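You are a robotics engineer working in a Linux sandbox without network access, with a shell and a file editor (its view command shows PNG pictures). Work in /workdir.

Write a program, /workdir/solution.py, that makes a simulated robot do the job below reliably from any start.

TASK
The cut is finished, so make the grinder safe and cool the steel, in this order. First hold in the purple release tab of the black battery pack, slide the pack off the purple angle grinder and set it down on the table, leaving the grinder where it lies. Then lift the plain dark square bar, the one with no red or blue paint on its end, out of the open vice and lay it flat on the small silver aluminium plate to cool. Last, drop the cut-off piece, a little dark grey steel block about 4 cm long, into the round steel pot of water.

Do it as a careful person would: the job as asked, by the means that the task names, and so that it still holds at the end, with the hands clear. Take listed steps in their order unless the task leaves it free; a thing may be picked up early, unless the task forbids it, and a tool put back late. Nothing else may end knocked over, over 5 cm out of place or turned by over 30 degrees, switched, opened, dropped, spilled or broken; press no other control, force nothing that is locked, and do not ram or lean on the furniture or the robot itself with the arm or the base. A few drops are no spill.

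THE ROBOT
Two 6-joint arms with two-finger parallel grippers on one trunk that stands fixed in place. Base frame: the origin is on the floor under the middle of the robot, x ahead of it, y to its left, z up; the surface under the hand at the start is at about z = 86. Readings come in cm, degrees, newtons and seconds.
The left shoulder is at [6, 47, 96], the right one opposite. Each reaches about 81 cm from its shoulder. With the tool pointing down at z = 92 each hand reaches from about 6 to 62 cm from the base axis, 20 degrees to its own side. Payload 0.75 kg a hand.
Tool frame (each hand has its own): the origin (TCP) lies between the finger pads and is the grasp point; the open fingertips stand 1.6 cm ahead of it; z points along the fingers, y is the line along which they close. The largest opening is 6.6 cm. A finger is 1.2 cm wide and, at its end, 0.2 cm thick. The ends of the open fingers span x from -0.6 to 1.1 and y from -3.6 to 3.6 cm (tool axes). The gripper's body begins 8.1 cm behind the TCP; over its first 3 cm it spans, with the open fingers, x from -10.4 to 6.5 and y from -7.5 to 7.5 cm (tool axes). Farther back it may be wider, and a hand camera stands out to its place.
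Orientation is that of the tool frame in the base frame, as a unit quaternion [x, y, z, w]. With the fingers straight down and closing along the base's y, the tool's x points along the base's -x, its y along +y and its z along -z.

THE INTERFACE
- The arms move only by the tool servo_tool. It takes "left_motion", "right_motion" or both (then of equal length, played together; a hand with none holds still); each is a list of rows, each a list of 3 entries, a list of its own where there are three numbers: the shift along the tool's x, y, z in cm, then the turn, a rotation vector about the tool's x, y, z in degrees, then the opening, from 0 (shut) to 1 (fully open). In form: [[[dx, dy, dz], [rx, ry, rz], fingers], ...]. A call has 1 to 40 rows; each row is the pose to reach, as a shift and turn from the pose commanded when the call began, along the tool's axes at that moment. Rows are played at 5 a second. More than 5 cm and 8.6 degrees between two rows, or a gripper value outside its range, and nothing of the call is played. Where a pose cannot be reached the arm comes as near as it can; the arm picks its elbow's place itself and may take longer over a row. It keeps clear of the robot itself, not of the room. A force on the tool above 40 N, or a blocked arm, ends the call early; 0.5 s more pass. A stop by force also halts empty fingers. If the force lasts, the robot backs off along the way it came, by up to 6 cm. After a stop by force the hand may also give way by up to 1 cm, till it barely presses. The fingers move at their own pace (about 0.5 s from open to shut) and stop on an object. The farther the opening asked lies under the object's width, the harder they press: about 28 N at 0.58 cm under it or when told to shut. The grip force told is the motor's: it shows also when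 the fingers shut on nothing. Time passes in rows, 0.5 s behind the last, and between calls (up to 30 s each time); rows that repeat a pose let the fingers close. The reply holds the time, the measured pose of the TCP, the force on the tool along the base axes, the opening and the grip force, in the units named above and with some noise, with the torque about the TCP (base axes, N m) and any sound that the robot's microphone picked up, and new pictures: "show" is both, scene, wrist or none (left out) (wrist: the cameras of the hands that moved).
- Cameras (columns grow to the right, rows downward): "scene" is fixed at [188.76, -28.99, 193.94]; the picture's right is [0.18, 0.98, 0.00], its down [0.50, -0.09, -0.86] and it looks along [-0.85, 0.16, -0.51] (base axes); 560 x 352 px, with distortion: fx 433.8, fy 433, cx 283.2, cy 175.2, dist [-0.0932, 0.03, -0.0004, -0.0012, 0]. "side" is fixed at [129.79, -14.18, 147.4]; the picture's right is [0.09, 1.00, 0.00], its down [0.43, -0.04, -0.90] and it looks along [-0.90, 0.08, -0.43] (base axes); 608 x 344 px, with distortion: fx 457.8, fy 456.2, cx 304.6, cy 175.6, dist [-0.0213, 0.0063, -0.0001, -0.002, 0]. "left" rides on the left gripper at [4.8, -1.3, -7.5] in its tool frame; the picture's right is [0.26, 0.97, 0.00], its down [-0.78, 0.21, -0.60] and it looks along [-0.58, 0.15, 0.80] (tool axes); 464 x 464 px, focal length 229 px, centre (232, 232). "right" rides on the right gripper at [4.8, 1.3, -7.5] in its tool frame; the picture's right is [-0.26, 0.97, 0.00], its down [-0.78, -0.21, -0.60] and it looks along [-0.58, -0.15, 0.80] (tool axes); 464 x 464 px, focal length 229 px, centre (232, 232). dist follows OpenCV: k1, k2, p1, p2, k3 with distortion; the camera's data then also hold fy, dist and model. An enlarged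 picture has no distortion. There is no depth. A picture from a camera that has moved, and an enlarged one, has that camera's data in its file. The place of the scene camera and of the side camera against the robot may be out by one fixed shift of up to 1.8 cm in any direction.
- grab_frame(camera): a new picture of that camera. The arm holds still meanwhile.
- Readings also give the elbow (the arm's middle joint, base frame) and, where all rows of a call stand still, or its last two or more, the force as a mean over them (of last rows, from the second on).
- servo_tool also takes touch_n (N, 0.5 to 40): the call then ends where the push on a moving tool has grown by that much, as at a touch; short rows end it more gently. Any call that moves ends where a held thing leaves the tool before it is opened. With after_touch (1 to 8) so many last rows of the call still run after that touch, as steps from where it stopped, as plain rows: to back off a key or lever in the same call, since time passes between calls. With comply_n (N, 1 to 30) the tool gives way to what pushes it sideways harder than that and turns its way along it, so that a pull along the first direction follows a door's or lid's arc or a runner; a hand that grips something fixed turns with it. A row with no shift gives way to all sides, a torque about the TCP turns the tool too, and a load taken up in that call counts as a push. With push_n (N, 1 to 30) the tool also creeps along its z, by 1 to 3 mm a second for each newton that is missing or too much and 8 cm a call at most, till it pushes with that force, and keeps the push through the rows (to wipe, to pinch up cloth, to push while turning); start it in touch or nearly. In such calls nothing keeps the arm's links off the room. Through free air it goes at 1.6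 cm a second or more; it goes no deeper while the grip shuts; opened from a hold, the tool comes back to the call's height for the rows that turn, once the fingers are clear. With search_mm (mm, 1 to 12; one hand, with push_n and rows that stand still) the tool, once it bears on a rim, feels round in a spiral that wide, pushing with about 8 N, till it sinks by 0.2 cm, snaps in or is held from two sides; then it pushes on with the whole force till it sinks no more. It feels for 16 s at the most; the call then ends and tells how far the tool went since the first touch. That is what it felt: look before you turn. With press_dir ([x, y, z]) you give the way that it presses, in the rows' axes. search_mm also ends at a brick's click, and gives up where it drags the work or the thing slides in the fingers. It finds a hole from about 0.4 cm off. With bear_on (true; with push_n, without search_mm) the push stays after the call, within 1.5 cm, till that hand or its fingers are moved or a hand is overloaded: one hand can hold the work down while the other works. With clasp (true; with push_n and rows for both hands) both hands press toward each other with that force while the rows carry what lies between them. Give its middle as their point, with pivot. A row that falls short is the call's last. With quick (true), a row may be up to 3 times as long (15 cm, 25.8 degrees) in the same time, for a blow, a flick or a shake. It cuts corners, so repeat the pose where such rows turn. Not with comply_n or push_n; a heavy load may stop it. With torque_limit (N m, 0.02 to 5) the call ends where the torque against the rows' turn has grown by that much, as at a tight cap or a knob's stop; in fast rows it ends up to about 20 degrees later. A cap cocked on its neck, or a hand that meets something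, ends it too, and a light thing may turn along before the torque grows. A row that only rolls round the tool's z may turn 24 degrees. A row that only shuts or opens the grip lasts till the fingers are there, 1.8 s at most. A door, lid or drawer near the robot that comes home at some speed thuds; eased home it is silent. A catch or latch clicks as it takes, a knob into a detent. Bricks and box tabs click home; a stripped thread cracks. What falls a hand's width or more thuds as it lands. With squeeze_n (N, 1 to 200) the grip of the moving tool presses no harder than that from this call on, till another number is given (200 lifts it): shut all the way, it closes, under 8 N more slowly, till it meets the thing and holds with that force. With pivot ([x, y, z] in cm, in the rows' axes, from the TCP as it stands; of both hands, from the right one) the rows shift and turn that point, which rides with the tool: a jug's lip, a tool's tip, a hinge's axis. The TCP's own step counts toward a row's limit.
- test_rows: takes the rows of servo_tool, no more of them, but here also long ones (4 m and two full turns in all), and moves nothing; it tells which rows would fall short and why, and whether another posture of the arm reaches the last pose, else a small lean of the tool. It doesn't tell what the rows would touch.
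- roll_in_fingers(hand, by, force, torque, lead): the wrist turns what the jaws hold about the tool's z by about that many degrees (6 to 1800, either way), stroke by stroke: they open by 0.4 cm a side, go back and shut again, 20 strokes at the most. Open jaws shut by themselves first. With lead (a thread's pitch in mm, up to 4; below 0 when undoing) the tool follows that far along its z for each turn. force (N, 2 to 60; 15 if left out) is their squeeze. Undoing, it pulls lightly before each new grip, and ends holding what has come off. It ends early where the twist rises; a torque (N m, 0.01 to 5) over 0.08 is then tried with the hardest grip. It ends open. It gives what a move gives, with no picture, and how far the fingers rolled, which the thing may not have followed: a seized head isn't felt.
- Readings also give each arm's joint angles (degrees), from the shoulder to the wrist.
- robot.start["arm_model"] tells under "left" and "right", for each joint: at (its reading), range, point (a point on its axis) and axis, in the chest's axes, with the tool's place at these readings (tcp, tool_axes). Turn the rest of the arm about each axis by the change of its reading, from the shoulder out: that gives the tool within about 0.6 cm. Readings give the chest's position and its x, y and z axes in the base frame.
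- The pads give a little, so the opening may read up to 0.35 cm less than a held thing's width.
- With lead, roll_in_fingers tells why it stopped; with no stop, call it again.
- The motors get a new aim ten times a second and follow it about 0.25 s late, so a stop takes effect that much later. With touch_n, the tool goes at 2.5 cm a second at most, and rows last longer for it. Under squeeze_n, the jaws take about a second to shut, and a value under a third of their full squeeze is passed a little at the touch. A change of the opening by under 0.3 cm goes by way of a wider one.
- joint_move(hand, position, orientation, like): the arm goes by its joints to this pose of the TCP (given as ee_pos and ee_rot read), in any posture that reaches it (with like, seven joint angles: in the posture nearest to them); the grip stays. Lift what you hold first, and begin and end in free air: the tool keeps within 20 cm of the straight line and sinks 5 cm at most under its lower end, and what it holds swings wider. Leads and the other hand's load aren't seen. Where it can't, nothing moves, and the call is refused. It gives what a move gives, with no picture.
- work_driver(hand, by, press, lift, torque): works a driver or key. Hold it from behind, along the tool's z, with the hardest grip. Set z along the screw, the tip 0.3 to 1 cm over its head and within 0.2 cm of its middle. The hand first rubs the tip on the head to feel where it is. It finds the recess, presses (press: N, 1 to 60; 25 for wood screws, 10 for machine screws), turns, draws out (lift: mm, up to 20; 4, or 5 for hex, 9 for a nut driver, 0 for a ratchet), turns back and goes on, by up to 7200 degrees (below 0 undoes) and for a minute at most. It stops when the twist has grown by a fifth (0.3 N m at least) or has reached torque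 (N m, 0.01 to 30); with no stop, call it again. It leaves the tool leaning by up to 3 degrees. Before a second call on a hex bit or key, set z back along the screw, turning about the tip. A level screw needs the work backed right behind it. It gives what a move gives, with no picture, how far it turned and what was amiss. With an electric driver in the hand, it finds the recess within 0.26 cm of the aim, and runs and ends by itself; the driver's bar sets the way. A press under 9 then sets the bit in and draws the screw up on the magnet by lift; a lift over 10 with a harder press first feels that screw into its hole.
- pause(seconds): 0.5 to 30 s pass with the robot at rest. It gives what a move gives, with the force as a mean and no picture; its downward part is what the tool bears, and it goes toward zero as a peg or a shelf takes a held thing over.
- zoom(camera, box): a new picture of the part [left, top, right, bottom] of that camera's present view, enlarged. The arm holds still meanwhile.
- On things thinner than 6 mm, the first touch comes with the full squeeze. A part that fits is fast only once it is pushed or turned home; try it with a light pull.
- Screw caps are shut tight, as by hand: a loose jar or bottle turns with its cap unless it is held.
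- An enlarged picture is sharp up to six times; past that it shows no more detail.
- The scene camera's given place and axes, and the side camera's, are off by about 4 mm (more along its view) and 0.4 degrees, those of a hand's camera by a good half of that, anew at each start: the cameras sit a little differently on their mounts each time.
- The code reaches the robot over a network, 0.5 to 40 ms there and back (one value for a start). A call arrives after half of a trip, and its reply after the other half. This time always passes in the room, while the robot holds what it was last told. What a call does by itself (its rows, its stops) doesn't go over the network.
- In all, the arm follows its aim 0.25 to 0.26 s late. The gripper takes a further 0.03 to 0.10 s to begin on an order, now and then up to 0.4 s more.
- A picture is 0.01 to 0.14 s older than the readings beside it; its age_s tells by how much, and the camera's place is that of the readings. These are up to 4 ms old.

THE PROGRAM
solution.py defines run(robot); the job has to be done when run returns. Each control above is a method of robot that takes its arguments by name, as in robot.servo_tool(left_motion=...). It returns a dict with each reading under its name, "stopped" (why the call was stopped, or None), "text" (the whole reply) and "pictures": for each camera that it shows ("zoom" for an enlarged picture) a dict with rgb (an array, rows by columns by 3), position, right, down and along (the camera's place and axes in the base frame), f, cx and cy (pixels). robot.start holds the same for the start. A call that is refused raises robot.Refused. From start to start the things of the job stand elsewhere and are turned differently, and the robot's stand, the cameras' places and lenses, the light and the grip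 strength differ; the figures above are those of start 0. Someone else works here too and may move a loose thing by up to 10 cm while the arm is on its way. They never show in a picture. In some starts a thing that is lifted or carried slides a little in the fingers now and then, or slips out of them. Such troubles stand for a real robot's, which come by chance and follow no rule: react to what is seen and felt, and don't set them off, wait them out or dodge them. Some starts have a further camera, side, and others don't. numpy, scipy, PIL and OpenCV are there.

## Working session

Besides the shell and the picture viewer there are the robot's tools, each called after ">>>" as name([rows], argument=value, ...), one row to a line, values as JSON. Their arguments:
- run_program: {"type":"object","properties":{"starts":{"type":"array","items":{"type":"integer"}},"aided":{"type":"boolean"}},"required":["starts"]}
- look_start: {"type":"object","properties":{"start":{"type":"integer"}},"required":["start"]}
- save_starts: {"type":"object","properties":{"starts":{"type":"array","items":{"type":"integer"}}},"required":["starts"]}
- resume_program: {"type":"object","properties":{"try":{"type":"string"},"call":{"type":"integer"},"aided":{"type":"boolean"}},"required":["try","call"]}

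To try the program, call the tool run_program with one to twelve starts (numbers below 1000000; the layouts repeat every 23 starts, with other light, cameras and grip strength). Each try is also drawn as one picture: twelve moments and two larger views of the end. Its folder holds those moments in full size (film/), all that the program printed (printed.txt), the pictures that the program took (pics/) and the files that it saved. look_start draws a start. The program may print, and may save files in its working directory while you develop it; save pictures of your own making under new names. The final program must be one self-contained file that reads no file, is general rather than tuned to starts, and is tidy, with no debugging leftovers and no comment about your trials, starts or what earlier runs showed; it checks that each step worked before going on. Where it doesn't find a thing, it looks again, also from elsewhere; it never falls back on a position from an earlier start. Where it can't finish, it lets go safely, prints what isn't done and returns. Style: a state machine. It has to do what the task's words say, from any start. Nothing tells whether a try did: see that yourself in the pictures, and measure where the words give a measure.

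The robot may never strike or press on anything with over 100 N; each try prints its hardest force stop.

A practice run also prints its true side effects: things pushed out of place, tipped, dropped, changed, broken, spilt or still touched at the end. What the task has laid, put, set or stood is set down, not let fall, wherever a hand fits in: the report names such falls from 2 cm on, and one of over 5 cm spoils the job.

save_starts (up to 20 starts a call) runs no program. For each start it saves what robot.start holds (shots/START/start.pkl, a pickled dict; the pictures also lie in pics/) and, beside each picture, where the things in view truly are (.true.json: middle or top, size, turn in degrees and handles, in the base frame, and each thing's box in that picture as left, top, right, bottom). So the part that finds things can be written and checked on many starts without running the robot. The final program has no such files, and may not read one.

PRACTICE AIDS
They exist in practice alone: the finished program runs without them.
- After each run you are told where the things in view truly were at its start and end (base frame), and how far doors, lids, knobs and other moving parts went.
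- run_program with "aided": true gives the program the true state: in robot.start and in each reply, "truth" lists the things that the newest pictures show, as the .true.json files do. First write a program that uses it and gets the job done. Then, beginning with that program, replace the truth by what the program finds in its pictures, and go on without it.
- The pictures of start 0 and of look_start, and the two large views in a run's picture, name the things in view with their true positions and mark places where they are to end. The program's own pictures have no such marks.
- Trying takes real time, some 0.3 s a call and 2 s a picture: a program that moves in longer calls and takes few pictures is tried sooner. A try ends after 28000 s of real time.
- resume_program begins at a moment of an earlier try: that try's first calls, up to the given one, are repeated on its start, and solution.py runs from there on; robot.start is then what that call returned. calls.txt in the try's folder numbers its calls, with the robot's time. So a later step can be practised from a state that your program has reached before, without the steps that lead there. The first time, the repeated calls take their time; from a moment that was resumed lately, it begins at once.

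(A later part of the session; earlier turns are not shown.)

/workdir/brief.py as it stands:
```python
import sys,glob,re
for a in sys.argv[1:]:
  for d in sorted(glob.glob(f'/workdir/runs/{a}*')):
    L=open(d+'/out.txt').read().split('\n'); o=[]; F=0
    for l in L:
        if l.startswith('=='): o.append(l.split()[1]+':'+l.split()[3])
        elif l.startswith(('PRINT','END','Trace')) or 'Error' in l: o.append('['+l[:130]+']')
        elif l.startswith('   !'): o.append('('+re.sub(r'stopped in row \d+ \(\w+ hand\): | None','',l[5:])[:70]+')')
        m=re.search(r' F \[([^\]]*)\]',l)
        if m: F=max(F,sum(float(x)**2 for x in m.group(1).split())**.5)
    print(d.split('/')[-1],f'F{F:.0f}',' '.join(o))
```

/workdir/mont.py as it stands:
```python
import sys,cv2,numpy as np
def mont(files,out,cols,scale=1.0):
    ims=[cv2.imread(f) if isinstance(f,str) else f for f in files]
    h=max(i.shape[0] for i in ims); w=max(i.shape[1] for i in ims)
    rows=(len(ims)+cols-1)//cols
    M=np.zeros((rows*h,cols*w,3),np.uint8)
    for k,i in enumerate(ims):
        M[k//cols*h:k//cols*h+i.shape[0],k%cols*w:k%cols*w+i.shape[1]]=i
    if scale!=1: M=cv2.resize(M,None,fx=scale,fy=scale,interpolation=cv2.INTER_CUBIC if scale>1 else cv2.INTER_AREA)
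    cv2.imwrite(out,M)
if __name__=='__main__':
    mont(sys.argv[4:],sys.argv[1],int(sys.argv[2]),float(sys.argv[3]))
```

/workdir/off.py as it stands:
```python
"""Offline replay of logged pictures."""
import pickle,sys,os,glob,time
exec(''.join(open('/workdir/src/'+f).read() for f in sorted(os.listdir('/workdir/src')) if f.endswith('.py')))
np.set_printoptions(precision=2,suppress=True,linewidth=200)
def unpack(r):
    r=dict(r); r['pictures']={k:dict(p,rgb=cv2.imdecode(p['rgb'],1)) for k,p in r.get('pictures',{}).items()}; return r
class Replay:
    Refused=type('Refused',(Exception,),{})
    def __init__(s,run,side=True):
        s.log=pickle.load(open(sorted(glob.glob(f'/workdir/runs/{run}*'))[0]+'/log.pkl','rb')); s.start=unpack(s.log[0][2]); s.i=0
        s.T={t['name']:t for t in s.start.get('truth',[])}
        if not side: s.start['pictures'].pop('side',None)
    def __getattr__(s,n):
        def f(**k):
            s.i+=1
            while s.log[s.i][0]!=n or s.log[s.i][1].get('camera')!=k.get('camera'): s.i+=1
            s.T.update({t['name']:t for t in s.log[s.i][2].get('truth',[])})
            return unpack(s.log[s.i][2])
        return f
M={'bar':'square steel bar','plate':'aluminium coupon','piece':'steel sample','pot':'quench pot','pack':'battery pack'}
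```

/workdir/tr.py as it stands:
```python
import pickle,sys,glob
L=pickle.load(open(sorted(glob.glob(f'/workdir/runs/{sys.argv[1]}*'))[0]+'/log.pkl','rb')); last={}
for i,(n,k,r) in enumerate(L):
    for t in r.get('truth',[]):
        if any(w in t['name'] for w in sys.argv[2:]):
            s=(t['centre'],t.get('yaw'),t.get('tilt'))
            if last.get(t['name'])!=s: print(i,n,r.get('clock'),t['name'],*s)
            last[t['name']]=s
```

>>> run_program(starts=[101,103,105,106,112,113,114,115,116,117], aided=true)

```text
start 101: the program ran to its end; ended at 262 s after 117 calls; force stops 0; side effects: none; picture: runs/042_start101/film.png
truly, at the start (base frame, cm): angle grinder middle [52.4, -24.7, 90.8], turned 0.0 degrees; square steel bar middle [47.6, 2.5, 95.1], turned 90.0 degrees; aluminium coupon middle [41.9, 35.0, 86.2], turned 85.0 degrees; steel sample middle [29.8, 12.6, 86.6], turned -42.0 degrees; quench pot middle [33.0, 0.0, 92.5], turned 90.0 degrees; battery release tab middle [35.5, -20.5, 96.2], turned to -0.0 degrees (shut 0.0, open 14.0); battery pack middle [38.3, -20.5, 92.1], turned 0.0 degrees; grinder switch middle [54.6, -23.9, 89.6], slid to 0.0 (shut 0.0, open 1.2); ear defenders middle [40.0, 70.0, 90.1], turned 90.0 degrees; vice jaw middle [54.0, 0.0, 92.5], slid to 3.0 (shut 0.0, open 3.2); cut-off disc middle [65.4, -20.5, 94.3], turned to 0.0 degrees (shut 0.0, open 360.0)
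truly, at the end (base frame, cm): angle grinder middle [53.0, -24.6, 90.8], turned 0.0 degrees; square steel bar middle [41.5, 34.6, 87.0], turned 87.0 degrees; aluminium coupon middle [41.4, 34.9, 86.2], turned 87.0 degrees; steel sample middle [33.8, 0.0, 87.0], turned -30.0 degrees; quench pot middle [33.0, 0.0, 92.5], turned 90.0 degrees; battery release tab middle [37.5, -32.4, 95.3], turned to -0.0 degrees (shut 0.0, open 14.0); battery pack middle [40.3, -32.5, 91.2], turned 0.0 degrees; ear defenders middle [40.0, 70.0, 90.1], turned 90.0 degrees
truly, parts that move: battery release tab turns from 0 (shut) to 14 (open) degrees: -0 at the start, -0 to 14 on the way, -0 at the end; grinder switch slides from 0 (shut) to 12 (open) mm: 0 at the start, 0 to 0 on the way, 0 at the end; vice jaw slides from 0 (shut) to 32 (open) mm: 30 at the start, 30 to 30 on the way, 30 at the end; cut-off disc turns from 0 (shut) to 360 (open) degrees: 0 at the start, 0 to 0 on the way, 0 at the end; vice screw handle turns from 0 (shut) to 2880 (open) degrees: 2700 at the start, 2700 to 2700 on the way, 2700 at the end

start 103: the program ran to its end; ended at 333 s after 148 calls; force stops 0; side effects: none; picture: runs/042_start103/film.png
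truly, at the start (base frame, cm): angle grinder middle [52.4, -24.7, 90.8], turned 0.0 degrees; square steel bar middle [47.6, 2.5, 95.1], turned 90.0 degrees; aluminium coupon middle [52.6, 30.9, 86.2], turned 92.0 degrees; steel sample middle [43.9, 9.5, 86.6], turned -50.0 degrees; quench pot middle [33.0, 0.0, 92.5], turned 90.0 degrees; battery release tab middle [35.5, -20.5, 96.2], turned to -0.0 degrees (shut 0.0, open 14.0); battery pack middle [38.3, -20.5, 92.1], turned 0.0 degrees; vice jaw middle [54.0, 0.0, 92.5], slid to 3.0 (shut 0.0, open 3.2)
truly, at the end (base frame, cm): angle grinder middle [52.8, -24.6, 90.8], turned 0.0 degrees; square steel bar middle [52.2, 30.6, 87.0], turned 94.0 degrees; aluminium coupon middle [52.2, 30.8, 86.2], turned 93.0 degrees; steel sample middle [33.8, -1.2, 87.0], turned -54.0 degrees; quench pot middle [33.0, 0.0, 92.5], turned 90.0 degrees; battery release tab middle [36.6, -32.4, 95.3], turned to -0.0 degrees (shut 0.0, open 14.0); battery pack middle [39.4, -32.4, 91.2], turned 0.0 degrees; ear defenders middle [40.0, 70.0, 90.1], turned 90.0 degrees
truly, parts that move: battery release tab turns from 0 (shut) to 14 (open) degrees: -0 at the start, -0 to 14 on the way, -0 at the end; vice jaw slides from 0 (shut) to 32 (open) mm: 30 at the start, 30 to 30 on the way, 30 at the end; grinder switch slides from 0 (shut) to 12 (open) mm: 0 at the start, 0 to 0 on the way, 0 at the end; cut-off disc turns from 0 (shut) to 360 (open) degrees: 0 at the start, 0 to 0 on the way, 0 at the end; vice screw handle turns from 0 (shut) to 2880 (open) degrees: 2700 at the start, 2700 to 2700 on the way, 2700 at the end

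start 105: the program ran to its end; ended at 326 s after 153 calls; force stops 0; side effects: none; picture: runs/042_start105/film.png
truly, at the start (base frame, cm): angle grinder middle [52.4, -24.7, 90.8], turned 0.0 degrees; square steel bar middle [47.6, 2.5, 95.1], turned 90.0 degrees; aluminium coupon middle [58.5, 34.2, 86.2], turned 68.0 degrees; steel sample middle [36.0, 9.5, 86.6], turned 161.0 degrees; quench pot middle [33.0, 0.0, 92.5], turned 90.0 degrees; battery release tab middle [35.5, -20.5, 96.2], turned to -0.0 degrees (shut 0.0, open 14.0); battery pack middle [38.3, -20.5, 92.1], turned 0.0 degrees; ear defenders middle [40.0, 70.0, 90.1], turned 90.0 degrees; vice jaw middle [54.0, 0.0, 92.5], slid to 3.0 (shut 0.0, open 3.2); grinder switch middle [54.6, -23.9, 89.6], slid to 0.0 (shut 0.0, open 1.2)
truly, at the end (base frame, cm): angle grinder middle [53.0, -24.6, 90.8], turned 0.0 degrees; square steel bar middle [58.6, 33.9, 87.0], turned 98.0 degrees; aluminium coupon middle [58.8, 34.2, 86.2], turned 67.0 degrees; steel sample middle [30.5, 3.9, 87.0], turned -147.0 degrees; quench pot middle [33.0, 0.0, 92.5], turned 90.0 degrees; battery release tab middle [34.0, -32.2, 95.3], turned to -0.0 degrees (shut 0.0, open 14.0); battery pack middle [36.7, -32.1, 91.2], turned 1.0 degrees; ear defenders middle [40.0, 70.0, 90.1], turned 90.0 degrees
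truly, parts that move: battery release tab turns from 0 (shut) to 14 (open) degrees: -0 at the start, -0 to 14 on the way, -0 at the end; vice jaw slides from 0 (shut) to 32 (open) mm: 30 at the start, 30 to 30 on the way, 30 at the end; grinder switch slides from 0 (shut) to 12 (open) mm: 0 at the start, 0 to 0 on the way, 0 at the end; cut-off disc turns from 0 (shut) to 360 (open) degrees: 0 at the start, 0 to 0 on the way, 0 at the end; vice screw handle turns from 0 (shut) to 2880 (open) degrees: 2700 at the start, 2700 to 2700 on the way, 2700 at the end
The piece was let go inside the pot, but does not show under the water

start 106: the program ran to its end; ended at 278 s after 125 calls; force stops 0; side effects: none; picture: runs/042_start106/film.png
truly, at the start (base frame, cm): angle grinder middle [52.4, -24.7, 90.8], turned 0.0 degrees; square steel bar middle [47.6, 2.5, 95.1], turned 90.0 degrees; aluminium coupon middle [49.0, 19.1, 86.2], turned -37.0 degrees; steel sample middle [30.0, 9.9, 86.6], turned -120.0 degrees; quench pot middle [33.0, 0.0, 92.5], turned 90.0 degrees; battery release tab middle [35.5, -20.5, 96.2], turned to -0.0 degrees (shut 0.0, open 14.0); battery pack middle [38.3, -20.5, 92.1], turned 0.0 degrees; ear defenders middle [40.0, 70.0, 90.1], turned 90.0 degrees; vice jaw middle [54.0, 0.0, 92.5], slid to 3.0 (shut 0.0, open 3.2)
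truly, at the end (base frame, cm): angle grinder middle [52.8, -24.6, 90.8], turned 0.0 degrees; square steel bar middle [49.3, 18.9, 87.0], turned 143.0 degrees; aluminium coupon middle [49.1, 19.0, 86.2], turned -37.0 degrees; steel sample middle [36.3, -0.3, 87.0], turned 149.0 degrees; quench pot middle [33.0, 0.0, 92.5], turned 90.0 degrees; battery release tab middle [37.6, -33.3, 95.3], turned to -0.0 degrees (shut 0.0, open 14.0); battery pack middle [40.4, -33.3, 91.2], turned 0.0 degrees; ear defenders middle [40.0, 70.0, 90.1], turned 90.0 degrees
truly, parts that move: battery release tab turns from 0 (shut) to 14 (open) degrees: -0 at the start, -0 to 14 on the way, -0 at the end; vice jaw slides from 0 (shut) to 32 (open) mm: 30 at the start, 30 to 30 on the way, 30 at the end; grinder switch slides from 0 (shut) to 12 (open) mm: 0 at the start, 0 to 0 on the way, 0 at the end; cut-off disc turns from 0 (shut) to 360 (open) degrees: 0 at the start, 0 to 0 on the way, -0 at the end; vice screw handle turns from 0 (shut) to 2880 (open) degrees: 2700 at the start, 2700 to 2700 on the way, 2700 at the end
The piece was let go inside the pot, but does not show under the water

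start 112: the program ran to its end; ended at 274 s after 118 calls; force stops 0; side effects: none; picture: runs/042_start112/film.png
truly, at the start (base frame, cm): angle grinder middle [52.4, -19.7, 90.8], turned 0.0 degrees; square steel bar middle [47.6, 7.5, 95.1], turned 90.0 degrees; aluminium coupon middle [43.6, 31.0, 86.2], turned 127.0 degrees; steel sample middle [35.4, 15.7, 86.6], turned -70.0 degrees; quench pot middle [33.0, 5.0, 92.5], turned 90.0 degrees; battery release tab middle [35.5, -15.5, 96.2], turned to -0.0 degrees (shut 0.0, open 14.0); battery pack middle [38.3, -15.5, 92.1], turned 0.0 degrees; vice jaw middle [54.0, 5.0, 92.5], slid to 3.0 (shut 0.0, open 3.2); grinder switch middle [54.6, -18.9, 89.6], slid to 0.0 (shut 0.0, open 1.2)
truly, at the end (base frame, cm): angle grinder middle [52.7, -19.7, 90.8], turned 0.0 degrees; square steel bar middle [44.2, 30.6, 87.0], turned 127.0 degrees; aluminium coupon middle [44.0, 30.7, 86.2], turned 127.0 degrees; steel sample middle [34.7, 6.0, 87.0], turned -145.0 degrees; quench pot middle [33.0, 5.0, 92.5], turned 90.0 degrees; battery release tab middle [33.0, -27.1, 95.3], turned to -0.0 degrees (shut 0.0, open 14.0); battery pack middle [35.8, -27.1, 91.2], turned 0.0 degrees; ear defenders middle [40.0, 75.0, 90.1], turned 90.0 degrees
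truly, parts that move: battery release tab turns from 0 (shut) to 14 (open) degrees: -0 at the start, -0 to 14 on the way, -0 at the end; vice jaw slides from 0 (shut) to 32 (open) mm: 30 at the start, 30 to 30 on the way, 30 at the end; grinder switch slides from 0 (shut) to 12 (open) mm: 0 at the start, 0 to 0 on the way, 0 at the end; cut-off disc turns from 0 (shut) to 360 (open) degrees: 0 at the start, 0 to 0 on the way, -0 at the end; vice screw handle turns from 0 (shut) to 2880 (open) degrees: 2700 at the start, 2700 to 2700 on the way, 2700 at the end

start 113: the program ran to its end; ended at 303 s after 127 calls; force stops 0; side effects: none; picture: runs/042_start113/film.png
truly, at the start (base frame, cm): angle grinder middle [52.4, -34.7, 90.8], turned 0.0 degrees; square steel bar middle [47.6, -7.5, 95.1], turned 90.0 degrees; aluminium coupon middle [55.7, 25.1, 86.2], turned -6.0 degrees; steel sample middle [33.0, 0.0, 86.6], turned 162.0 degrees; quench pot middle [33.0, -10.0, 92.5], turned 90.0 degrees; battery release tab middle [35.5, -30.5, 96.2], turned to -0.0 degrees (shut 0.0, open 14.0); battery pack middle [38.3, -30.5, 92.1], turned 0.0 degrees; ear defenders middle [40.0, 60.0, 90.1], turned 90.0 degrees; vice jaw middle [54.0, -10.0, 92.5], slid to 3.0 (shut 0.0, open 3.2); cut-off disc middle [65.4, -30.5, 94.3], turned to 0.0 degrees (shut 0.0, open 360.0)
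truly, at the end (base frame, cm): angle grinder middle [52.9, -34.6, 90.8], turned 0.0 degrees; square steel bar middle [56.0, 25.2, 87.0], turned -174.0 degrees; aluminium coupon middle [55.7, 25.7, 86.2], turned -9.0 degrees; quench pot middle [33.0, -10.0, 92.5], turned 90.0 degrees; battery release tab middle [36.6, -43.5, 95.3], turned to -0.0 degrees (shut 0.0, open 14.0); battery pack middle [39.3, -43.5, 91.2], turned -1.0 degrees; ear defenders middle [40.0, 60.0, 90.1], turned 90.0 degrees
truly, parts that move: battery release tab turns from 0 (shut) to 14 (open) degrees: -0 at the start, -0 to 14 on the way, -0 at the end; vice jaw slides from 0 (shut) to 32 (open) mm: 30 at the start, 30 to 30 on the way, 30 at the end; cut-off disc turns from 0 (shut) to 360 (open) degrees: 0 at the start, 0 to 0 on the way, -0 at the end; grinder switch slides from 0 (shut) to 12 (open) mm: 0 at the start, 0 to 0 on the way, 0 at the end; vice screw handle turns from 0 (shut) to 2880 (open) degrees: 2700 at the start, 2700 to 2700 on the way, 2700 at the end

start 114: the program ran to its end; ended at 279 s after 131 calls; force stops 0; side effects: none; picture: runs/042_start114/film.png
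truly, at the start (base frame, cm): angle grinder middle [52.4, -24.7, 90.8], turned 0.0 degrees; square steel bar middle [47.6, 2.5, 95.1], turned 90.0 degrees; aluminium coupon middle [60.1, 31.0, 86.2], turned 118.0 degrees; steel sample middle [32.6, 18.2, 86.6], turned -165.0 degrees; quench pot middle [33.0, 0.0, 92.5], turned 90.0 degrees; battery release tab middle [35.5, -20.5, 96.2], turned to -0.0 degrees (shut 0.0, open 14.0); battery pack middle [38.3, -20.5, 92.1], turned 0.0 degrees; ear defenders middle [40.0, 70.0, 90.1], turned 90.0 degrees; vice jaw middle [54.0, 0.0, 92.5], slid to 3.0 (shut 0.0, open 3.2); grinder switch middle [54.6, -23.9, 89.6], slid to 0.0 (shut 0.0, open 1.2)
truly, at the end (base frame, cm): angle grinder middle [52.8, -24.6, 90.8], turned 0.0 degrees; square steel bar middle [60.1, 31.1, 87.0], turned 117.0 degrees; aluminium coupon middle [60.7, 31.3, 86.2], turned 115.0 degrees; steel sample middle [33.2, -0.3, 87.0], turned 123.0 degrees; quench pot middle [33.0, 0.0, 92.5], turned 90.0 degrees; battery release tab middle [33.5, -31.8, 95.3], turned to -0.0 degrees (shut 0.0, open 14.0); battery pack middle [36.3, -31.8, 91.2], turned 0.0 degrees; ear defenders middle [40.0, 70.0, 90.1], turned 90.0 degrees
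truly, parts that move: battery release tab turns from 0 (shut) to 14 (open) degrees: -0 at the start, -0 to 14 on the way, -0 at the end; vice jaw slides from 0 (shut) to 32 (open) mm: 30 at the start, 30 to 30 on the way, 30 at the end; grinder switch slides from 0 (shut) to 12 (open) mm: 0 at the start, 0 to 0 on the way, 0 at the end; cut-off disc turns from 0 (shut) to 360 (open) degrees: 0 at the start, 0 to 0 on the way, -0 at the end; vice screw handle turns from 0 (shut) to 2880 (open) degrees: 2700 at the start, 2700 to 2700 on the way, 2700 at the end

start 115: the program ran to its end; ended at 314 s after 132 calls; force stops 0; side effects: none; picture: runs/042_start115/film.png
truly, at the start (base frame, cm): angle grinder middle [52.4, -34.7, 90.8], turned 0.0 degrees; square steel bar middle [47.6, -7.5, 95.1], turned 90.0 degrees; aluminium coupon middle [39.6, 24.0, 86.2], turned 44.0 degrees; steel sample middle [34.1, 8.0, 86.6], turned -49.0 degrees; quench pot middle [33.0, -10.0, 92.5], turned 90.0 degrees; battery release tab middle [35.5, -30.5, 96.2], turned to -0.0 degrees (shut 0.0, open 14.0); battery pack middle [38.3, -30.5, 92.1], turned 0.0 degrees; ear defenders middle [40.0, 60.0, 90.1], turned 90.0 degrees; grinder switch middle [54.6, -33.9, 89.6], slid to 0.0 (shut 0.0, open 1.2); vice jaw middle [54.0, -10.0, 92.5], slid to 3.0 (shut 0.0, open 3.2); cut-off disc middle [65.4, -30.5, 94.3], turned to 0.0 degrees (shut 0.0, open 360.0)
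truly, at the end (base frame, cm): angle grinder middle [52.8, -34.6, 90.8], turned 0.0 degrees; square steel bar middle [39.3, 24.2, 87.0], turned 45.0 degrees; aluminium coupon middle [39.2, 24.3, 86.2], turned 46.0 degrees; steel sample middle [32.7, -10.6, 87.0], turned -131.0 degrees; quench pot middle [33.0, -10.0, 92.5], turned 90.0 degrees; battery release tab middle [36.5, -43.5, 95.3], turned to -0.0 degrees (shut 0.0, open 14.0); battery pack middle [39.2, -43.6, 91.2], turned -1.0 degrees; ear defenders middle [40.0, 60.0, 90.1], turned 90.0 degrees
truly, parts that move: battery release tab turns from 0 (shut) to 14 (open) degrees: -0 at the start, -0 to 14 on the way, -0 at the end; grinder switch slides from 0 (shut) to 12 (open) mm: 0 at the start, 0 to 0 on the way, 0 at the end; vice jaw slides from 0 (shut) to 32 (open) mm: 30 at the start, 30 to 30 on the way, 30 at the end; cut-off disc turns from 0 (shut) to 360 (open) degrees: 0 at the start, 0 to 0 on the way, 0 at the end; vice screw handle turns from 0 (shut) to 2880 (open) degrees: 2700 at the start, 2700 to 2700 on the way, 2700 at the end
grip_piece: the piece is no longer there

start 116: the program ran to its end; ended at 275 s after 118 calls; force stops 0; side effects: none; picture: runs/042_start116/film.png
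truly, at the start (base frame, cm): angle grinder middle [52.4, -34.7, 90.8], turned 0.0 degrees; square steel bar middle [47.6, -7.5, 95.1], turned 90.0 degrees; aluminium coupon middle [53.0, 28.3, 86.2], turned -53.0 degrees; steel sample middle [30.8, 10.0, 86.6], turned 132.0 degrees; quench pot middle [33.0, -10.0, 92.5], turned 90.0 degrees; battery release tab middle [35.5, -30.5, 96.2], turned to -0.0 degrees (shut 0.0, open 14.0); battery pack middle [38.3, -30.5, 92.1], turned 0.0 degrees; ear defenders middle [40.0, 60.0, 90.1], turned 90.0 degrees; vice jaw middle [54.0, -10.0, 92.5], slid to 3.0 (shut 0.0, open 3.2)
truly, at the end (base frame, cm): angle grinder middle [52.8, -34.6, 90.8], turned 0.0 degrees; square steel bar middle [53.4, 28.4, 87.0], turned 127.0 degrees; aluminium coupon middle [53.7, 28.5, 86.2], turned -55.0 degrees; steel sample middle [33.2, -12.8, 87.0], turned 117.0 degrees; quench pot middle [33.0, -10.0, 92.5], turned 90.0 degrees; battery release tab middle [36.3, -42.3, 95.3], turned to -0.0 degrees (shut 0.0, open 14.0); battery pack middle [39.1, -42.3, 91.2], turned 0.0 degrees; ear defenders middle [40.0, 60.0, 90.1], turned 90.0 degrees; grinder switch middle [55.0, -33.9, 89.6], slid to 0.0 (shut 0.0, open 1.2)
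truly, parts that move: battery release tab turns from 0 (shut) to 14 (open) degrees: -0 at the start, -0 to 14 on the way, -0 at the end; vice jaw slides from 0 (shut) to 32 (open) mm: 30 at the start, 30 to 30 on the way, 30 at the end; grinder switch slides from 0 (shut) to 12 (open) mm: 0 at the start, 0 to 0 on the way, 0 at the end; cut-off disc turns from 0 (shut) to 360 (open) degrees: 0 at the start, 0 to 0 on the way, -0 at the end; vice screw handle turns from 0 (shut) to 2880 (open) degrees: 2700 at the start, 2700 to 2700 on the way, 2700 at the end

start 117: the program ran to its end; ended at 372 s after 159 calls; force stops 0; side effects: none; picture: runs/042_start117/film.png
truly, at the start (base frame, cm): angle grinder middle [52.4, -29.7, 90.8], turned 0.0 degrees; square steel bar middle [47.6, -2.5, 95.1], turned 90.0 degrees; aluminium coupon middle [42.8, 28.5, 86.2], turned -66.0 degrees; steel sample middle [39.0, 14.8, 86.6], turned 155.0 degrees; quench pot middle [33.0, -5.0, 92.5], turned 90.0 degrees; battery release tab middle [35.5, -25.5, 96.2], turned to -0.0 degrees (shut 0.0, open 14.0); battery pack middle [38.3, -25.5, 92.1], turned 0.0 degrees; ear defenders middle [40.0, 65.0, 90.1], turned 90.0 degrees; vice jaw middle [54.0, -5.0, 92.5], slid to 3.0 (shut 0.0, open 3.2); cut-off disc middle [65.4, -25.5, 94.3], turned to 0.0 degrees (shut 0.0, open 360.0)
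truly, at the end (base frame, cm): angle grinder middle [52.9, -29.6, 90.8], turned 0.0 degrees; square steel bar middle [43.0, 28.4, 87.0], turned 115.0 degrees; aluminium coupon middle [42.8, 28.2, 86.2], turned -64.0 degrees; steel sample middle [34.3, -5.9, 87.0], turned 154.0 degrees; quench pot middle [33.0, -5.0, 92.5], turned 90.0 degrees; battery release tab middle [35.9, -38.0, 95.3], turned to -0.0 degrees (shut 0.0, open 14.0); battery pack middle [38.7, -38.0, 91.2], turned 0.0 degrees; ear defenders middle [40.0, 65.0, 90.1], turned 90.0 degrees
truly, parts that move: battery release tab turns from 0 (shut) to 14 (open) degrees: -0 at the start, -0 to 14 on the way, -0 at the end; vice jaw slides from 0 (shut) to 32 (open) mm: 30 at the start, 30 to 30 on the way, 30 at the end; cut-off disc turns from 0 (shut) to 360 (open) degrees: 0 at the start, 0 to 0 on the way, -0 at the end; vice screw handle turns from 0 (shut) to 2880 (open) degrees: 2700 at the start, 2700 to 2700 on the way, 2700 at the end; grinder switch slides from 0 (shut) to 12 (open) mm: 0 at the start, 0 to 0 on the way, 0 at the end
```

```bash
cd /workdir && python brief.py 042 | sed 's/; the commanded pose is now the meas[a-z ]*//g'
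```

```text
042_start101 F25 survey:0 find_pack:4 plan_pack:6 grip_pack:14 (22 click) free_pack:22 (25 pop) slide_pack:25 set_pack:30 check_pack:39 find_bar:41 grip_bar:43 lay_bar:61 check_bar:80 find_piece:82 grip_piece:82 drop_piece:91 check_piece:105 finish:115 [END t 558]
042_start103 F25 survey:0 find_pack:4 plan_pack:6 grip_pack:16 (26 click) free_pack:26 (28 pop) slide_pack:28 set_pack:33 check_pack:44 find_bar:46 grip_bar:50 lay_bar:66 check_bar:84 find_piece:86 grip_piece:111 drop_piece:121 check_piece:135 finish:146 [END t 666]
042_start105 F27 survey:0 find_pack:4 plan_pack:6 grip_pack:15 (24 click) free_pack:24 (27 pop) slide_pack:27 set_pack:32 check_pack:42 find_bar:44 grip_bar:46 lay_bar:63 check_bar:81 find_piece:83 grip_piece:114 drop_piece:124 check_piece:136 [PRINT The piece was let go inside the pot, but does not show under the water] finish:151 [END t 638]
042_start106 F27 survey:0 find_pack:4 plan_pack:6 grip_pack:14 (25 click) free_pack:25 (28 pop) slide_pack:28 set_pack:33 check_pack:43 find_bar:45 grip_bar:47 lay_bar:65 check_bar:83 find_piece:85 grip_piece:85 drop_piece:94 check_piece:108 [PRINT The piece was let go inside the pot, but does not show under the water] finish:123 [END t 573]
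042_start112 F32 survey:0 find_pack:4 plan_pack:6 grip_pack:12 (23 click) free_pack:23 (26 pop) slide_pack:26 set_pack:31 check_pack:41 find_bar:43 grip_bar:45 lay_bar:60 check_bar:78 find_piece:86 grip_piece:86 drop_piece:94 check_piece:106 finish:116 [END t 587]
042_start113 F32 survey:0 find_pack:4 plan_pack:6 grip_pack:14 (22 click) free_pack:22 (26 pop) slide_pack:26 set_pack:31 check_pack:40 find_bar:42 grip_bar:46 lay_bar:65 check_bar:83 find_piece:85 grip_piece:87 drop_piece:103 check_piece:115 finish:125 [END t 650]
042_start114 F25 survey:0 find_pack:4 plan_pack:6 grip_pack:15 (25 click) free_pack:25 (28 pop) slide_pack:28 set_pack:33 check_pack:43 find_bar:45 grip_bar:49 lay_bar:66 check_bar:83 find_piece:85 grip_piece:87 find_piece:93 grip_piece:95 drop_piece:104 check_piece:118 finish:129 [END t 590]
042_start115 F32 survey:0 find_pack:4 plan_pack:6 grip_pack:14 (24 click) free_pack:24 (27 pop) slide_pack:27 set_pack:32 check_pack:42 find_bar:44 grip_bar:46 lay_bar:63 check_bar:80 find_piece:88 grip_piece:88 [PRINT grip_piece: the piece is no longer there] recover:93 find_piece:95 grip_piece:97 drop_piece:105 check_piece:119 finish:130 [END t 641]
042_start116 F32 survey:0 find_pack:4 plan_pack:6 grip_pack:15 (23 click) free_pack:23 (26 pop) slide_pack:26 set_pack:31 check_pack:41 find_bar:43 grip_bar:47 lay_bar:64 check_bar:81 find_piece:83 grip_piece:83 drop_piece:92 check_piece:105 finish:117 [END t 596]
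042_start117 F27 survey:0 find_pack:4 plan_pack:6 grip_pack:14 (22 click) free_pack:22 (25 pop) slide_pack:25 set_pack:30 check_pack:39 find_bar:41 grip_bar:43 lay_bar:60 check_bar:78 find_piece:80 grip_piece:121 drop_piece:130 check_piece:144 finish:157 [END t 710]
```

```bash
cd /workdir && python tr.py 042_start113 sample | tail -1; for s in 117 103 105; do echo "#### $s"; python tr.py 042_start$s sample | head -3; grep 'piece' runs/042_start$s/out.txt | head -1 | cut -c1-200;  sed -n '/== find_piece/,/== grip_piece/p' runs/042_start$s/out.txt | grep -v 'raised' | cut -c1-170 | head -62; done
```

```text
114 servo_tool 270.5 steel sample [32.8, -8.9, 87.0] 92.0 0
#### 117
0 start 0.0 steel sample [39.0, 14.8, 86.6] 155.0 0
128 servo_tool 297.4 steel sample [38.9, 14.7, 86.6] 154.0 1
129 servo_tool 299.8 steel sample [38.7, 14.8, 89.2] 154.0 1
   leads piece 0.52[ 22.7  -54.97  22.86] 0.41[  6.14 -11.29 -65.  ] 0.35[ 19.18 -13.27  22.86]
== find_piece call 80 t 426
   firm piece False 0.00 0.00 [ 22.78 -53.77  21.5 ]
   view 36 call 82 scene piece -0.12/5 grind 0.65/114 pack 0.96/21
   view 37 call 82 side vice 0.75/152 pot 0.92/37 piece 0.68/13 grind 0.67/132 pack 0.84/87
   firm piece False 0.44 0.00 [ 22.87 -53.77  21.49]
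   go right [ 52.99 -44.1  103.85] z [ 0.3   0.17 -0.94] q [ -0.  10.  83.  10.  70. -32.] err [ 0.15 -0.12  0.17]
   view 38 call 87 scene vice 1.01/1 piece -0.07/5 grind 0.63/113 pack 0.96/20
   view 39 call 87 side vice 0.73/152 pot 0.92/37 piece 0.70/13 grind 0.66/132 pack 0.84/80
   view 40 call 87 right vice 0.71/5 piece -0.02/15 grind 0.72/35 [-0.58 -0.02 -0.11  0.51 -0.02 -0.51] 0.37
   firm piece False 0.25 0.00 [ 22.74 -53.75  21.56]
   leads piece 0.52[ 24.99 -43.    10.  ] 0.50[ 13.08 -42.7    7.13] 0.35[ 25.37 -51.83 -65.  ]
   sees piece True 0.28 [ 24.77 -43.55  11.64]
   firm piece False 0.28 0.00 [ 24.77 -43.55  11.64]
   go right [ 54.83 -23.59 103.8 ] z [ 0.56 -0.32 -0.77] q [  39.   25.   67.  -39.   74. -105.] err [0.05 0.07 0.05]
   view 41 call 92 scene vice 0.83/86 piece 0.03/4 grind 0.61/109 pack 0.97/13
   view 42 call 92 side vice 0.73/226 pot 0.87/10 piece 0.60/12 grind 0.67/137 pack 0.84/91
   view 43 call 92 right vice 0.86/106 pot 0.70/5 grind 0.53/125 [-0.29 -0.01  0.07  0.6  -0.53 -0.45] 0.35
   firm piece False 0.45 0.00 [ 24.95 -42.99  10.51]
   leads piece 0.48[ 23.41 -43.15  12.14] 0.41[ 16.77 -44.07  21.43] 0.35[ 25.11 -52.84 -65.  ]
   sees piece True 0.45 [ 24.92 -42.98  10.5 ]
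   firm piece False 0.45 0.00 [ 24.92 -42.98  10.5 ]
   go right [ 52.99 -33.84 103.85] z [ 0.3  -0.17 -0.94] q [ 22.  16.  74. -17.  78.  55.] err [-0.13 -0.09 -0.1 ]
   view 44 call 97 scene vice 1.02/1 grind 0.64/113 pack 0.95/20
   view 45 call 97 side vice 0.74/152 pot 0.91/37 grind 0.66/132 pack 0.83/85
   view 46 call 97 right grind 0.59/40 [-0.37 -0.01  0.1   0.54 -0.45 -0.39] 0.39
   leads piece 0.52[ 24.01 -42.76  12.14] 0.40[ 18.35 -43.04  22.86] 0.32[ 23.21 -52.77 -65.  ]
   sees piece True 0.46 [ 24.78 -42.96  10.96]
   firm piece False 0.46 0.01 [ 24.78 -42.96  10.96]
   go right [ 58.61 -37.1  103.8 ] z [ 0.32  0.56 -0.77] q [ -1.  21.  74.  37.  68. 110.] err [ 0.05 -0.06  0.35]
   view 47 call 101 scene vice 0.83/88 grind 0.63/109 pack 0.97/13 piece 0.14/3
   view 48 call 101 side vice 0.74/227 pot 0.82/11 plate 0.71/3 grind 0.66/139 pack 0.83/49 piece 0.61/12
   view 49 call 101 right vice 0.82/98 pot 0.89/3 grind 0.53/105 pack 0.83/5 piece 0.18/12 [-0.21  0.    0.14  0.38 -0.56 -0.21] 0.30
   firm piece False 0.36 0.00 [ 24.75 -42.98  10.83]
   leads piece 0.43[ 24.64 -42.9   10.  ] 0.41[ 24.98 -37.65  32.85] 0.37[ 25.28 -50.58 -67.14]
   sees piece False 0.36 [ 24.75 -42.98  10.83]
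   go right [ 56.74 -47.85 103.85] z [ 0.17  0.3  -0.94] q [ -8.  25.  62.  18.  87. -68.] err [ 0.01 -0.16 -0.21]
   view 50 call 106 scene vice 1.01/1 grind 0.63/113 pack 0.97/20
   view 51 call 106 side vice 0.74/152 pot 0.92/37 grind 0.66/132 pack 0.85/87
   view 52 call 106 right grind 0.68/54 [-0.25  0.09  0.12  0.34 -0.55 -0.2 ] 0.35
   leads piece 0.43[ 24.37 -42.8   12.14] 0.28[ 25.37 -52.13 -65.  ] 0.28[ 22.97 -46.14  10.7 ]
   sees piece False
   view 53 call 110 scene vice 0.85/164 pot 0.90/54 grind 0.74/99 pack 0.84/68
   view 54 call 110 scene vice 0.87/133 pot 0.93/40 plate 0.84/49 bar 0.85/53
   view 55 call 110 side vice 0.72/189 pot 0.90/57 plate 0.81/14 grind 0.69/115 pack 0.85/77 bar 0.59/12
   view 56 call 110 side vice 0.75/231 pot 0.88/39 plate 0.79/43 grind 0.71/16 bar 0.78/36
   leads piece 0.51[ 23.6  -54.17  22.86] 0.35[ 6.2   4.37 64.27] 0.27[-21.6   22.77  72.85]
   go right [ 52.27 -39.37 103.8 ] z [ 0.64  0.   -0.77] q [  13.   -2.  105.  -14.   39. -160.] err [-0.08 -0.09 -0.21]
   view 57 call 115 scene grind 0.64/111 pack 0.96/19
   view 58 call 115 side vice 0.76/152 pot 0.90/38 grind 0.66/131 pack 0.84/83
   view 59 call 115 right vice 0.75/17 grind 0.62/96 pack 0.81/85 [-0.29  0.08  0.01  0.49 -0.42 -0.1 ] 0.29
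   leads piece 0.42[ 24.12 -42.76  12.14] 0.35[ 13.05 -43.44  12.14] 0.31[ 28.67 -49.32 -62.86]
   sees piece False
   go left [ 45.2   29.43 103.85] z [ 0.   -0.34 -0.94] q [ 16.  10.  84.  17.  81. -76.] err [0.17 0.   0.15]
   view 60 call 121 scene vice 0.89/122 pot 0.96/17 plate 0.77/72 bar 0.87/78
   view 61 call 121 side vice 0.75/267 pot 0.78/25 plate 0.74/61 bar 0.84/54
   view 62 call 121 left vice 0.64/76 plate 0.76/33 grind 0.66/17 pack 0.51/6 bar 0.87/46 [-1.06 -0.19 -0.03  2.24  0.26 -1.94] 0.35
   leads piece 0.70[-0.09  0.03 -0.71] 0.23[ 0.67 17.62 45.01] 0.21[-2.23 -4.46 61.43]
   sees piece True 0.78 [-0.03 -0.   -0.51]
   firm piece True 0.78 0.00 [-0.03 -0.   -0.51]
== grip_piece call 121 t 608
#### 103
0 start 0.0 steel sample [43.9, 9.5, 86.6] -50.0 0
119 servo_tool 269.9 steel sample [43.9, 9.5, 86.6] -49.0 0
120 servo_tool 272.3 steel sample [43.8, 9.5, 89.3] -49.0 1
   leads piece 0.50[-16.47  -6.37 -86.42] 0.44[31.41 33.57 49.3 ] 0.43[ 15.77 -26.87  32.86]
== find_piece call 86 t 476
   firm piece False 0.00 0.00 [-15.9   -5.93 -79.96]
   view 38 call 88 scene vice 0.85/202 pot 0.75/112 plate 0.88/12 grind 0.80/30 bar 0.64/3
   view 39 call 88 side vice 0.77/54 pot 0.55/7 grind 0.65/14 pack 0.61/4
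   firm piece False 0.00 0.00 [-15.9   -5.93 -79.96]
   go left [ 26.23   6.63 106.28] z [ 0.  0. -1.] q [64. 19. 62. -2. 97.  6.] err [ 0.2  -0.13  0.52]
   view 40 call 93 scene vice 0.86/202 pot 0.75/112 plate 0.88/12 grind 0.79/30 bar 0.59/3
   view 41 call 93 side vice 0.79/168 pot 0.81/71 plate 0.98/10 piece 0.23/13 grind 0.65/21 pack 0.62/4
   view 42 call 93 left vice -0.28/1 pot 0.70/39 plate 0.85/4 piece 0.70/8 grind 0.58/41 bar 0.77/7 [-0.33  0.46 -0.13  2.35  1.13 -3.35] 0.33
   firm piece False 0.40 0.00 [-15.89  -5.89 -80.16]
   leads piece 0.44[-16.06  -5.93 -83.58] 0.37[ -4.74 -10.75 -37.86] 0.33[-12.32  -4.09  57.85]
   sees piece False 0.40 [-15.89  -5.89 -80.16]
   go left [ 24.87   5.38 106.26] z [ 0.3  -0.17 -0.94] q [  72.    8.   81.  -16.   74. -134.] err [-0.03 -0.02  0.11]
   view 43 call 98 scene vice 0.85/202 pot 0.75/112 plate 0.86/12 grind 0.81/30 bar 0.60/3
   view 44 call 98 side vice 0.78/168 pot 0.81/74 plate 0.99/10 grind 0.62/21 pack 0.64/4
   view 45 call 98 left vice 0.58/2 pot 0.86/76 grind 0.82/5 [-0.19  0.43 -0.2   2.24  1.1  -3.35] 0.34
   leads piece 0.45[ -4.74 -10.63 -37.86] 0.36[-15.68  -5.53  88.57] 0.34[-12.36  -4.15  47.16]
   sees piece False
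   go left [ 34.62  15.04 107.85] z [-0.17 -0.3  -0.94] q [ 40.  10.  75.  17.  90. -77.] err [-0.05 -0.22 -0.  ]
   view 46 call 102 scene vice 0.86/201 pot 0.76/112 plate 0.87/12 grind 0.81/30 bar 0.57/3
   view 47 call 102 side vice 0.79/168 pot 0.82/74 plate 0.98/10 grind 0.60/21 pack 0.60/4
   view 48 call 102 left vice 0.80/144 pot 0.77/45 grind 0.61/15 [-0.12  0.52 -0.17  2.21  0.95 -3.27] 0.32
   leads piece 0.43[ -4.7  -10.71 -37.86] 0.37[-12.78  -4.05  55.71] 0.36[-10.06  -4.23  35.  ]
   sees piece False
   view 49 call 106 scene vice 0.84/213 pot 0.88/35 grind 0.63/113 pack 0.82/64
   view 50 call 106 scene vice 0.83/217 pot 0.87/42 plate 0.89/53 bar 0.94/56
   view 51 call 106 side vice 0.80/246 pot 0.80/85 grind 0.61/103 pack 0.71/12
   view 52 call 106 side vice 0.80/156 pot 0.87/45 plate 0.97/57 grind 0.45/22 pack 0.70/3 bar 0.87/52
   leads piece 0.59[-0.75 -0.31 -1.43] 0.51[-16.07  -5.97 -82.14] 0.46[32.11 33.87 49.3 ]
   go left [ 29.91   9.19 107.85] z [ 0.34  0.   -0.94] q [ 66.  10.  74. -20.  85.  69.] err [ 0.02 -0.17  0.25]
   view 53 call 111 scene vice 0.86/335 pot 0.77/42 plate 0.92/54 bar 0.89/55
   view 54 call 111 side vice 0.81/248 pot 0.91/38 plate 1.00/38 grind 0.67/13 bar 0.83/41
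   view 55 call 111 left vice 0.52/28 pot 0.65/73 plate 0.87/22 grind 0.48/15 bar 0.78/9 [-0.37  0.24 -0.02  2.3   1.17 -3.29] 0.28
   leads piece 0.61[-0.69 -0.31 -1.43] 0.38[-12.65  -4.17  52.14] 0.37[ -4.75 -11.99 -37.86]
   sees piece True 0.65 [-0.73 -0.29 -0.16]
   firm piece True 0.65 0.00 [-0.73 -0.29 -0.16]
== grip_piece call 111 t 571
#### 105
0 start 0.0 steel sample [36.0, 9.5, 86.6] 161.0 0
123 servo_tool 263.5 steel sample [36.0, 9.4, 89.4] 161.0 0
124 servo_tool 265.2 steel sample [36.8, 11.5, 92.9] 161.0 0
   leads piece 0.64[ 38.49  38.69 -68.86] 0.58[0.63 0.03 1.86] 0.52[41.67 34.99 21.14]
== find_piece call 83 t 382
   firm piece False 0.60 0.39 [ 37.96  39.02 -67.62]
   view 36 call 85 scene plate 0.70/50 piece 0.59/19 bar 1.02/49
   view 37 call 85 side vice 0.79/161 pot 0.93/50 plate 0.80/55 grind 0.81/11 bar 0.95/66
   firm piece False 0.59 0.27 [ 37.95  39.01 -67.65]
   go left [ 65.01  43.34 103.8 ] z [ 0.56  0.32 -0.77] q [  12.   27.   65.  -29.   60. -129.] err [ 0.03 -0.22  0.36]
   view 38 call 90 scene plate 0.71/50 piece 0.61/19 bar 0.97/51
   view 39 call 90 side vice 0.79/161 pot 0.92/50 plate 0.79/55 grind 0.84/11 bar 0.96/66
   view 40 call 90 left plate 0.87/37 piece 0.44/15 bar 0.97/32 [-0.24  0.09 -0.   -1.04  0.2  -0.93] 0.41
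   firm piece False 0.53 0.31 [ 37.96  38.99 -67.81]
   leads piece 0.31[28.83 28.62 85.43] 0.27[41.65 35.41 16.86] 0.25[ 50.78  39.47 -71.  ]
   sees piece False 0.53 [ 37.96  38.99 -67.81]
   go left [ 65.01  53.67 103.8 ] z [ 0.56 -0.32 -0.77] q [-15.  29.  61.  32.  63. 128.] err [0.13 0.08 0.54]
   view 41 call 96 scene plate 0.72/50 bar 1.00/51
   view 42 call 96 side vice 0.79/161 pot 0.92/50 plate 0.80/55 grind 0.85/11 bar 0.97/66
   view 43 call 96 left plate 0.81/19 bar 0.89/26 [-0.32  0.08  0.1  -1.    0.06 -0.73] 0.42
   leads piece 0.38[50.42 34.75 37.56] 0.34[41.07 34.3  21.14] 0.28[ 46.62  30.26 -80.29]
   sees piece False
   go left [ 60.71  48.51 107.85] z [ 0.34  0.   -0.94] q [-2. 26. 51.  2. 82. -2.] err [ 0.04 -0.03  0.96]
   view 44 call 101 scene plate 0.74/50 bar 0.99/51
   view 45 call 101 side vice 0.79/161 pot 0.92/50 plate 0.81/55 grind 0.85/11 bar 0.96/66
   view 46 call 101 left plate 0.98/16 [-0.27  0.11  0.12 -0.91  0.12 -0.74] 0.47
   leads piece 0.47[50.11 35.39 19.  ] 0.34[ 46.17  33.01 -82.41] 0.23[27.91 30.57 -5.27]
   sees piece False
   view 47 call 105 scene vice 0.77/218 pot 0.78/5 grind 0.66/119 pack 0.80/64
   view 48 call 105 scene vice 0.76/232 pot 0.78/67 plate 0.80/55 bar 0.94/52
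   view 49 call 105 side vice 0.82/228 pot 0.92/65 grind 0.64/114 pack 0.66/53
   view 50 call 105 side vice 0.79/179 pot 0.96/55 plate 0.81/61 grind 0.68/27 pack 0.35/11 bar 0.96/72
   leads piece 0.64[ 38.09  39.13 -68.86] 0.59[0.29 0.49 2.58] 0.56[ 24.57  17.83 -83.86]
   go left [ 65.15  43.47 103.8 ] z [ 0.56  0.32 -0.77] q [  12.   27.   64.  -29.   60. -129.] err [ 0.04 -0.12 -0.05]
   view 51 call 110 scene plate 0.79/50 bar 0.98/51
   view 52 call 110 side vice 0.79/161 pot 0.92/50 plate 0.84/55 grind 0.81/12 bar 0.97/66
   view 53 call 110 left plate 0.90/37 bar 0.96/31 [-0.36  0.05  0.05 -0.87  0.17 -0.86] 0.47
   leads piece 0.35[50.04 35.43 16.86] 0.30[ 44.88  32.41 -78.15] 0.29[41.79 35.43 16.86]
   sees piece False
   go left [ 36.29  13.53 106.28] z [ 0.  0. -1.] q [ 48.  18.  63.   1.  97. -42.] err [-0.1  -0.07  0.57]
   view 54 call 114 scene vice 0.77/222 pot 0.74/118 plate 0.36/4 grind 0.94/12
   view 55 call 114 side vice 0.82/305 pot 0.97/40 plate 0.71/22 grind 0.31/1 bar 0.94/20
   view 56 call 114 left vice 0.82/64 pot 0.70/46 grind 0.70/23 pack 0.73/36 [-0.06  0.19 -0.03 -1.21  0.42 -1.18] 0.32
   leads piece 0.72[0.19 0.43 0.44] 0.37[-5.82 -4.09 42.57] 0.34[-3.05 -3.27 24.71]
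   sees piece True 0.74 [0.17 0.4  0.21]
   firm piece True 0.74 0.00 [0.17 0.4  0.21]
== grip_piece call 114 t 518
```

```bash
cd /workdir && cat t13.py; for s in 105 106; do sed -n '/== check_piece/,$p' runs/042_start$s/out.txt | grep 'left\|right\|pot floor' | cut -c1-150; done; grep -h 'pot floor' runs/04[12]*/out.txt | awk '{printf "%s ",$3}'
```

```text
from off import *
from mont import mont
run=sys.argv[1]; calls=[int(a) for a in sys.argv[2:]]
L=pickle.load(open(sorted(glob.glob(f'/workdir/runs/{run}*'))[0]+'/log.pkl','rb'))
ims=[]
for c in calls:
    p=list(unpack(L[c][2])['pictures'].values())[0]
    ims.append((255*(p['rgb'][...,::-1]/255.)**.6).astype('u1'))
mont(ims,'v/m.png',3,1.0)
   go left [ 29.82   2.32 111.25] z [ 0.3  -0.17 -0.94] q [  66.   20.   53.  -10.   89. -144.] err [0.08 0.01 0.4 ]
   view 67 call 141 left vice 0.64/44 pot 0.89/92 grind 0.80/25 pack 0.90/16 piece -0.11/10 [ 0.02  0.12  0.16 -1.13  0.38 -1.26] 0.29
   pot floor 0.15
   go left [ 33.17   4.31 111.25] z [-0.   -0.34 -0.94] q [ 53.  20.  54.  13.  89. 146.] err [0.05 0.07 0.11]
   view 70 call 147 left vice 0.80/139 pot 0.92/92 piece 0.08/9 [-0.01  0.07  0.19 -1.1   0.42 -1.06] 0.31
   pot floor 0.04
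   go left [ 33.16   4.32 111.25] z [-0.   -0.34 -0.94] q [ 53.  20.  53.  13.  89. 145.] err [ 0.11 -0.01  0.32]
   view 73 call 151 left vice 0.82/139 pot 0.90/93 piece -0.03/9 [-0.05  0.07  0.18 -1.07  0.43 -1.01] 0.30
   pot floor 0.07
   go left [ 33.12   3.9  111.25] z [-0.   -0.34 -0.94] q [ 53.  21.  52.  12.  91. 145.] err [-0.01  0.04  0.17]
   view 48 call 113 left vice 0.85/144 pot 0.93/80 plate 0.21/17 bar 0.25/20 piece 0.18/10 [ 0.33 -0.15  0.22  0.04 -1.24 -0.56] 0.30
   pot floor 0.03
   go left [ 29.73   1.94 111.25] z [ 0.3  -0.17 -0.94] q [  66.   21.   53.  -12.   91. -145.] err [-0.02  0.02 -0.1 ]
   view 51 call 119 left vice 0.60/42 pot 0.91/83 plate 0.92/23 grind 0.83/23 pack 0.80/5 bar 0.98/31 piece 0.14/11 [ 0.28 -0.07  0.2   0.11 -1.17 -0.
   pot floor 0.03
   go left [ 29.71   1.97 111.25] z [ 0.3  -0.17 -0.94] q [  67.   21.   53.  -12.   90. -144.] err [-0.05 -0.01  0.32]
   view 54 call 123 left vice 0.65/46 pot 0.91/82 plate 0.94/24 grind 0.85/25 pack 0.71/7 bar 0.98/33 piece 0.11/11 [ 0.27 -0.07  0.15  0.14 -1.12 -0.
   pot floor 0.02
0.41 0.48 0.37 0.42 0.20 0.18 0.34 0.38 0.58 0.58 0.29 0.36 0.15 0.14 0.46 0.45 0.35 0.32 0.31 0.38 0.15 0.04 0.07 0.03 0.03 0.02 0.34 0.30 0.39 0.41 0.36 0.31 0.45 0.59 0.47 0.38 0.37 0.42 
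```

```bash
cd /workdir && python t13.py 042_start105 141 147 151 && cp v/m.png v/m1.png && python t13.py 042_start106 113 119 123 && python -c "
import cv2,numpy as np
a,b=cv2.imread('v/m1.png'),cv2.imread('v/m.png'); cv2.imwrite('v/m.png',np.vstack([a,b]))"
```

```text
(no output)
```

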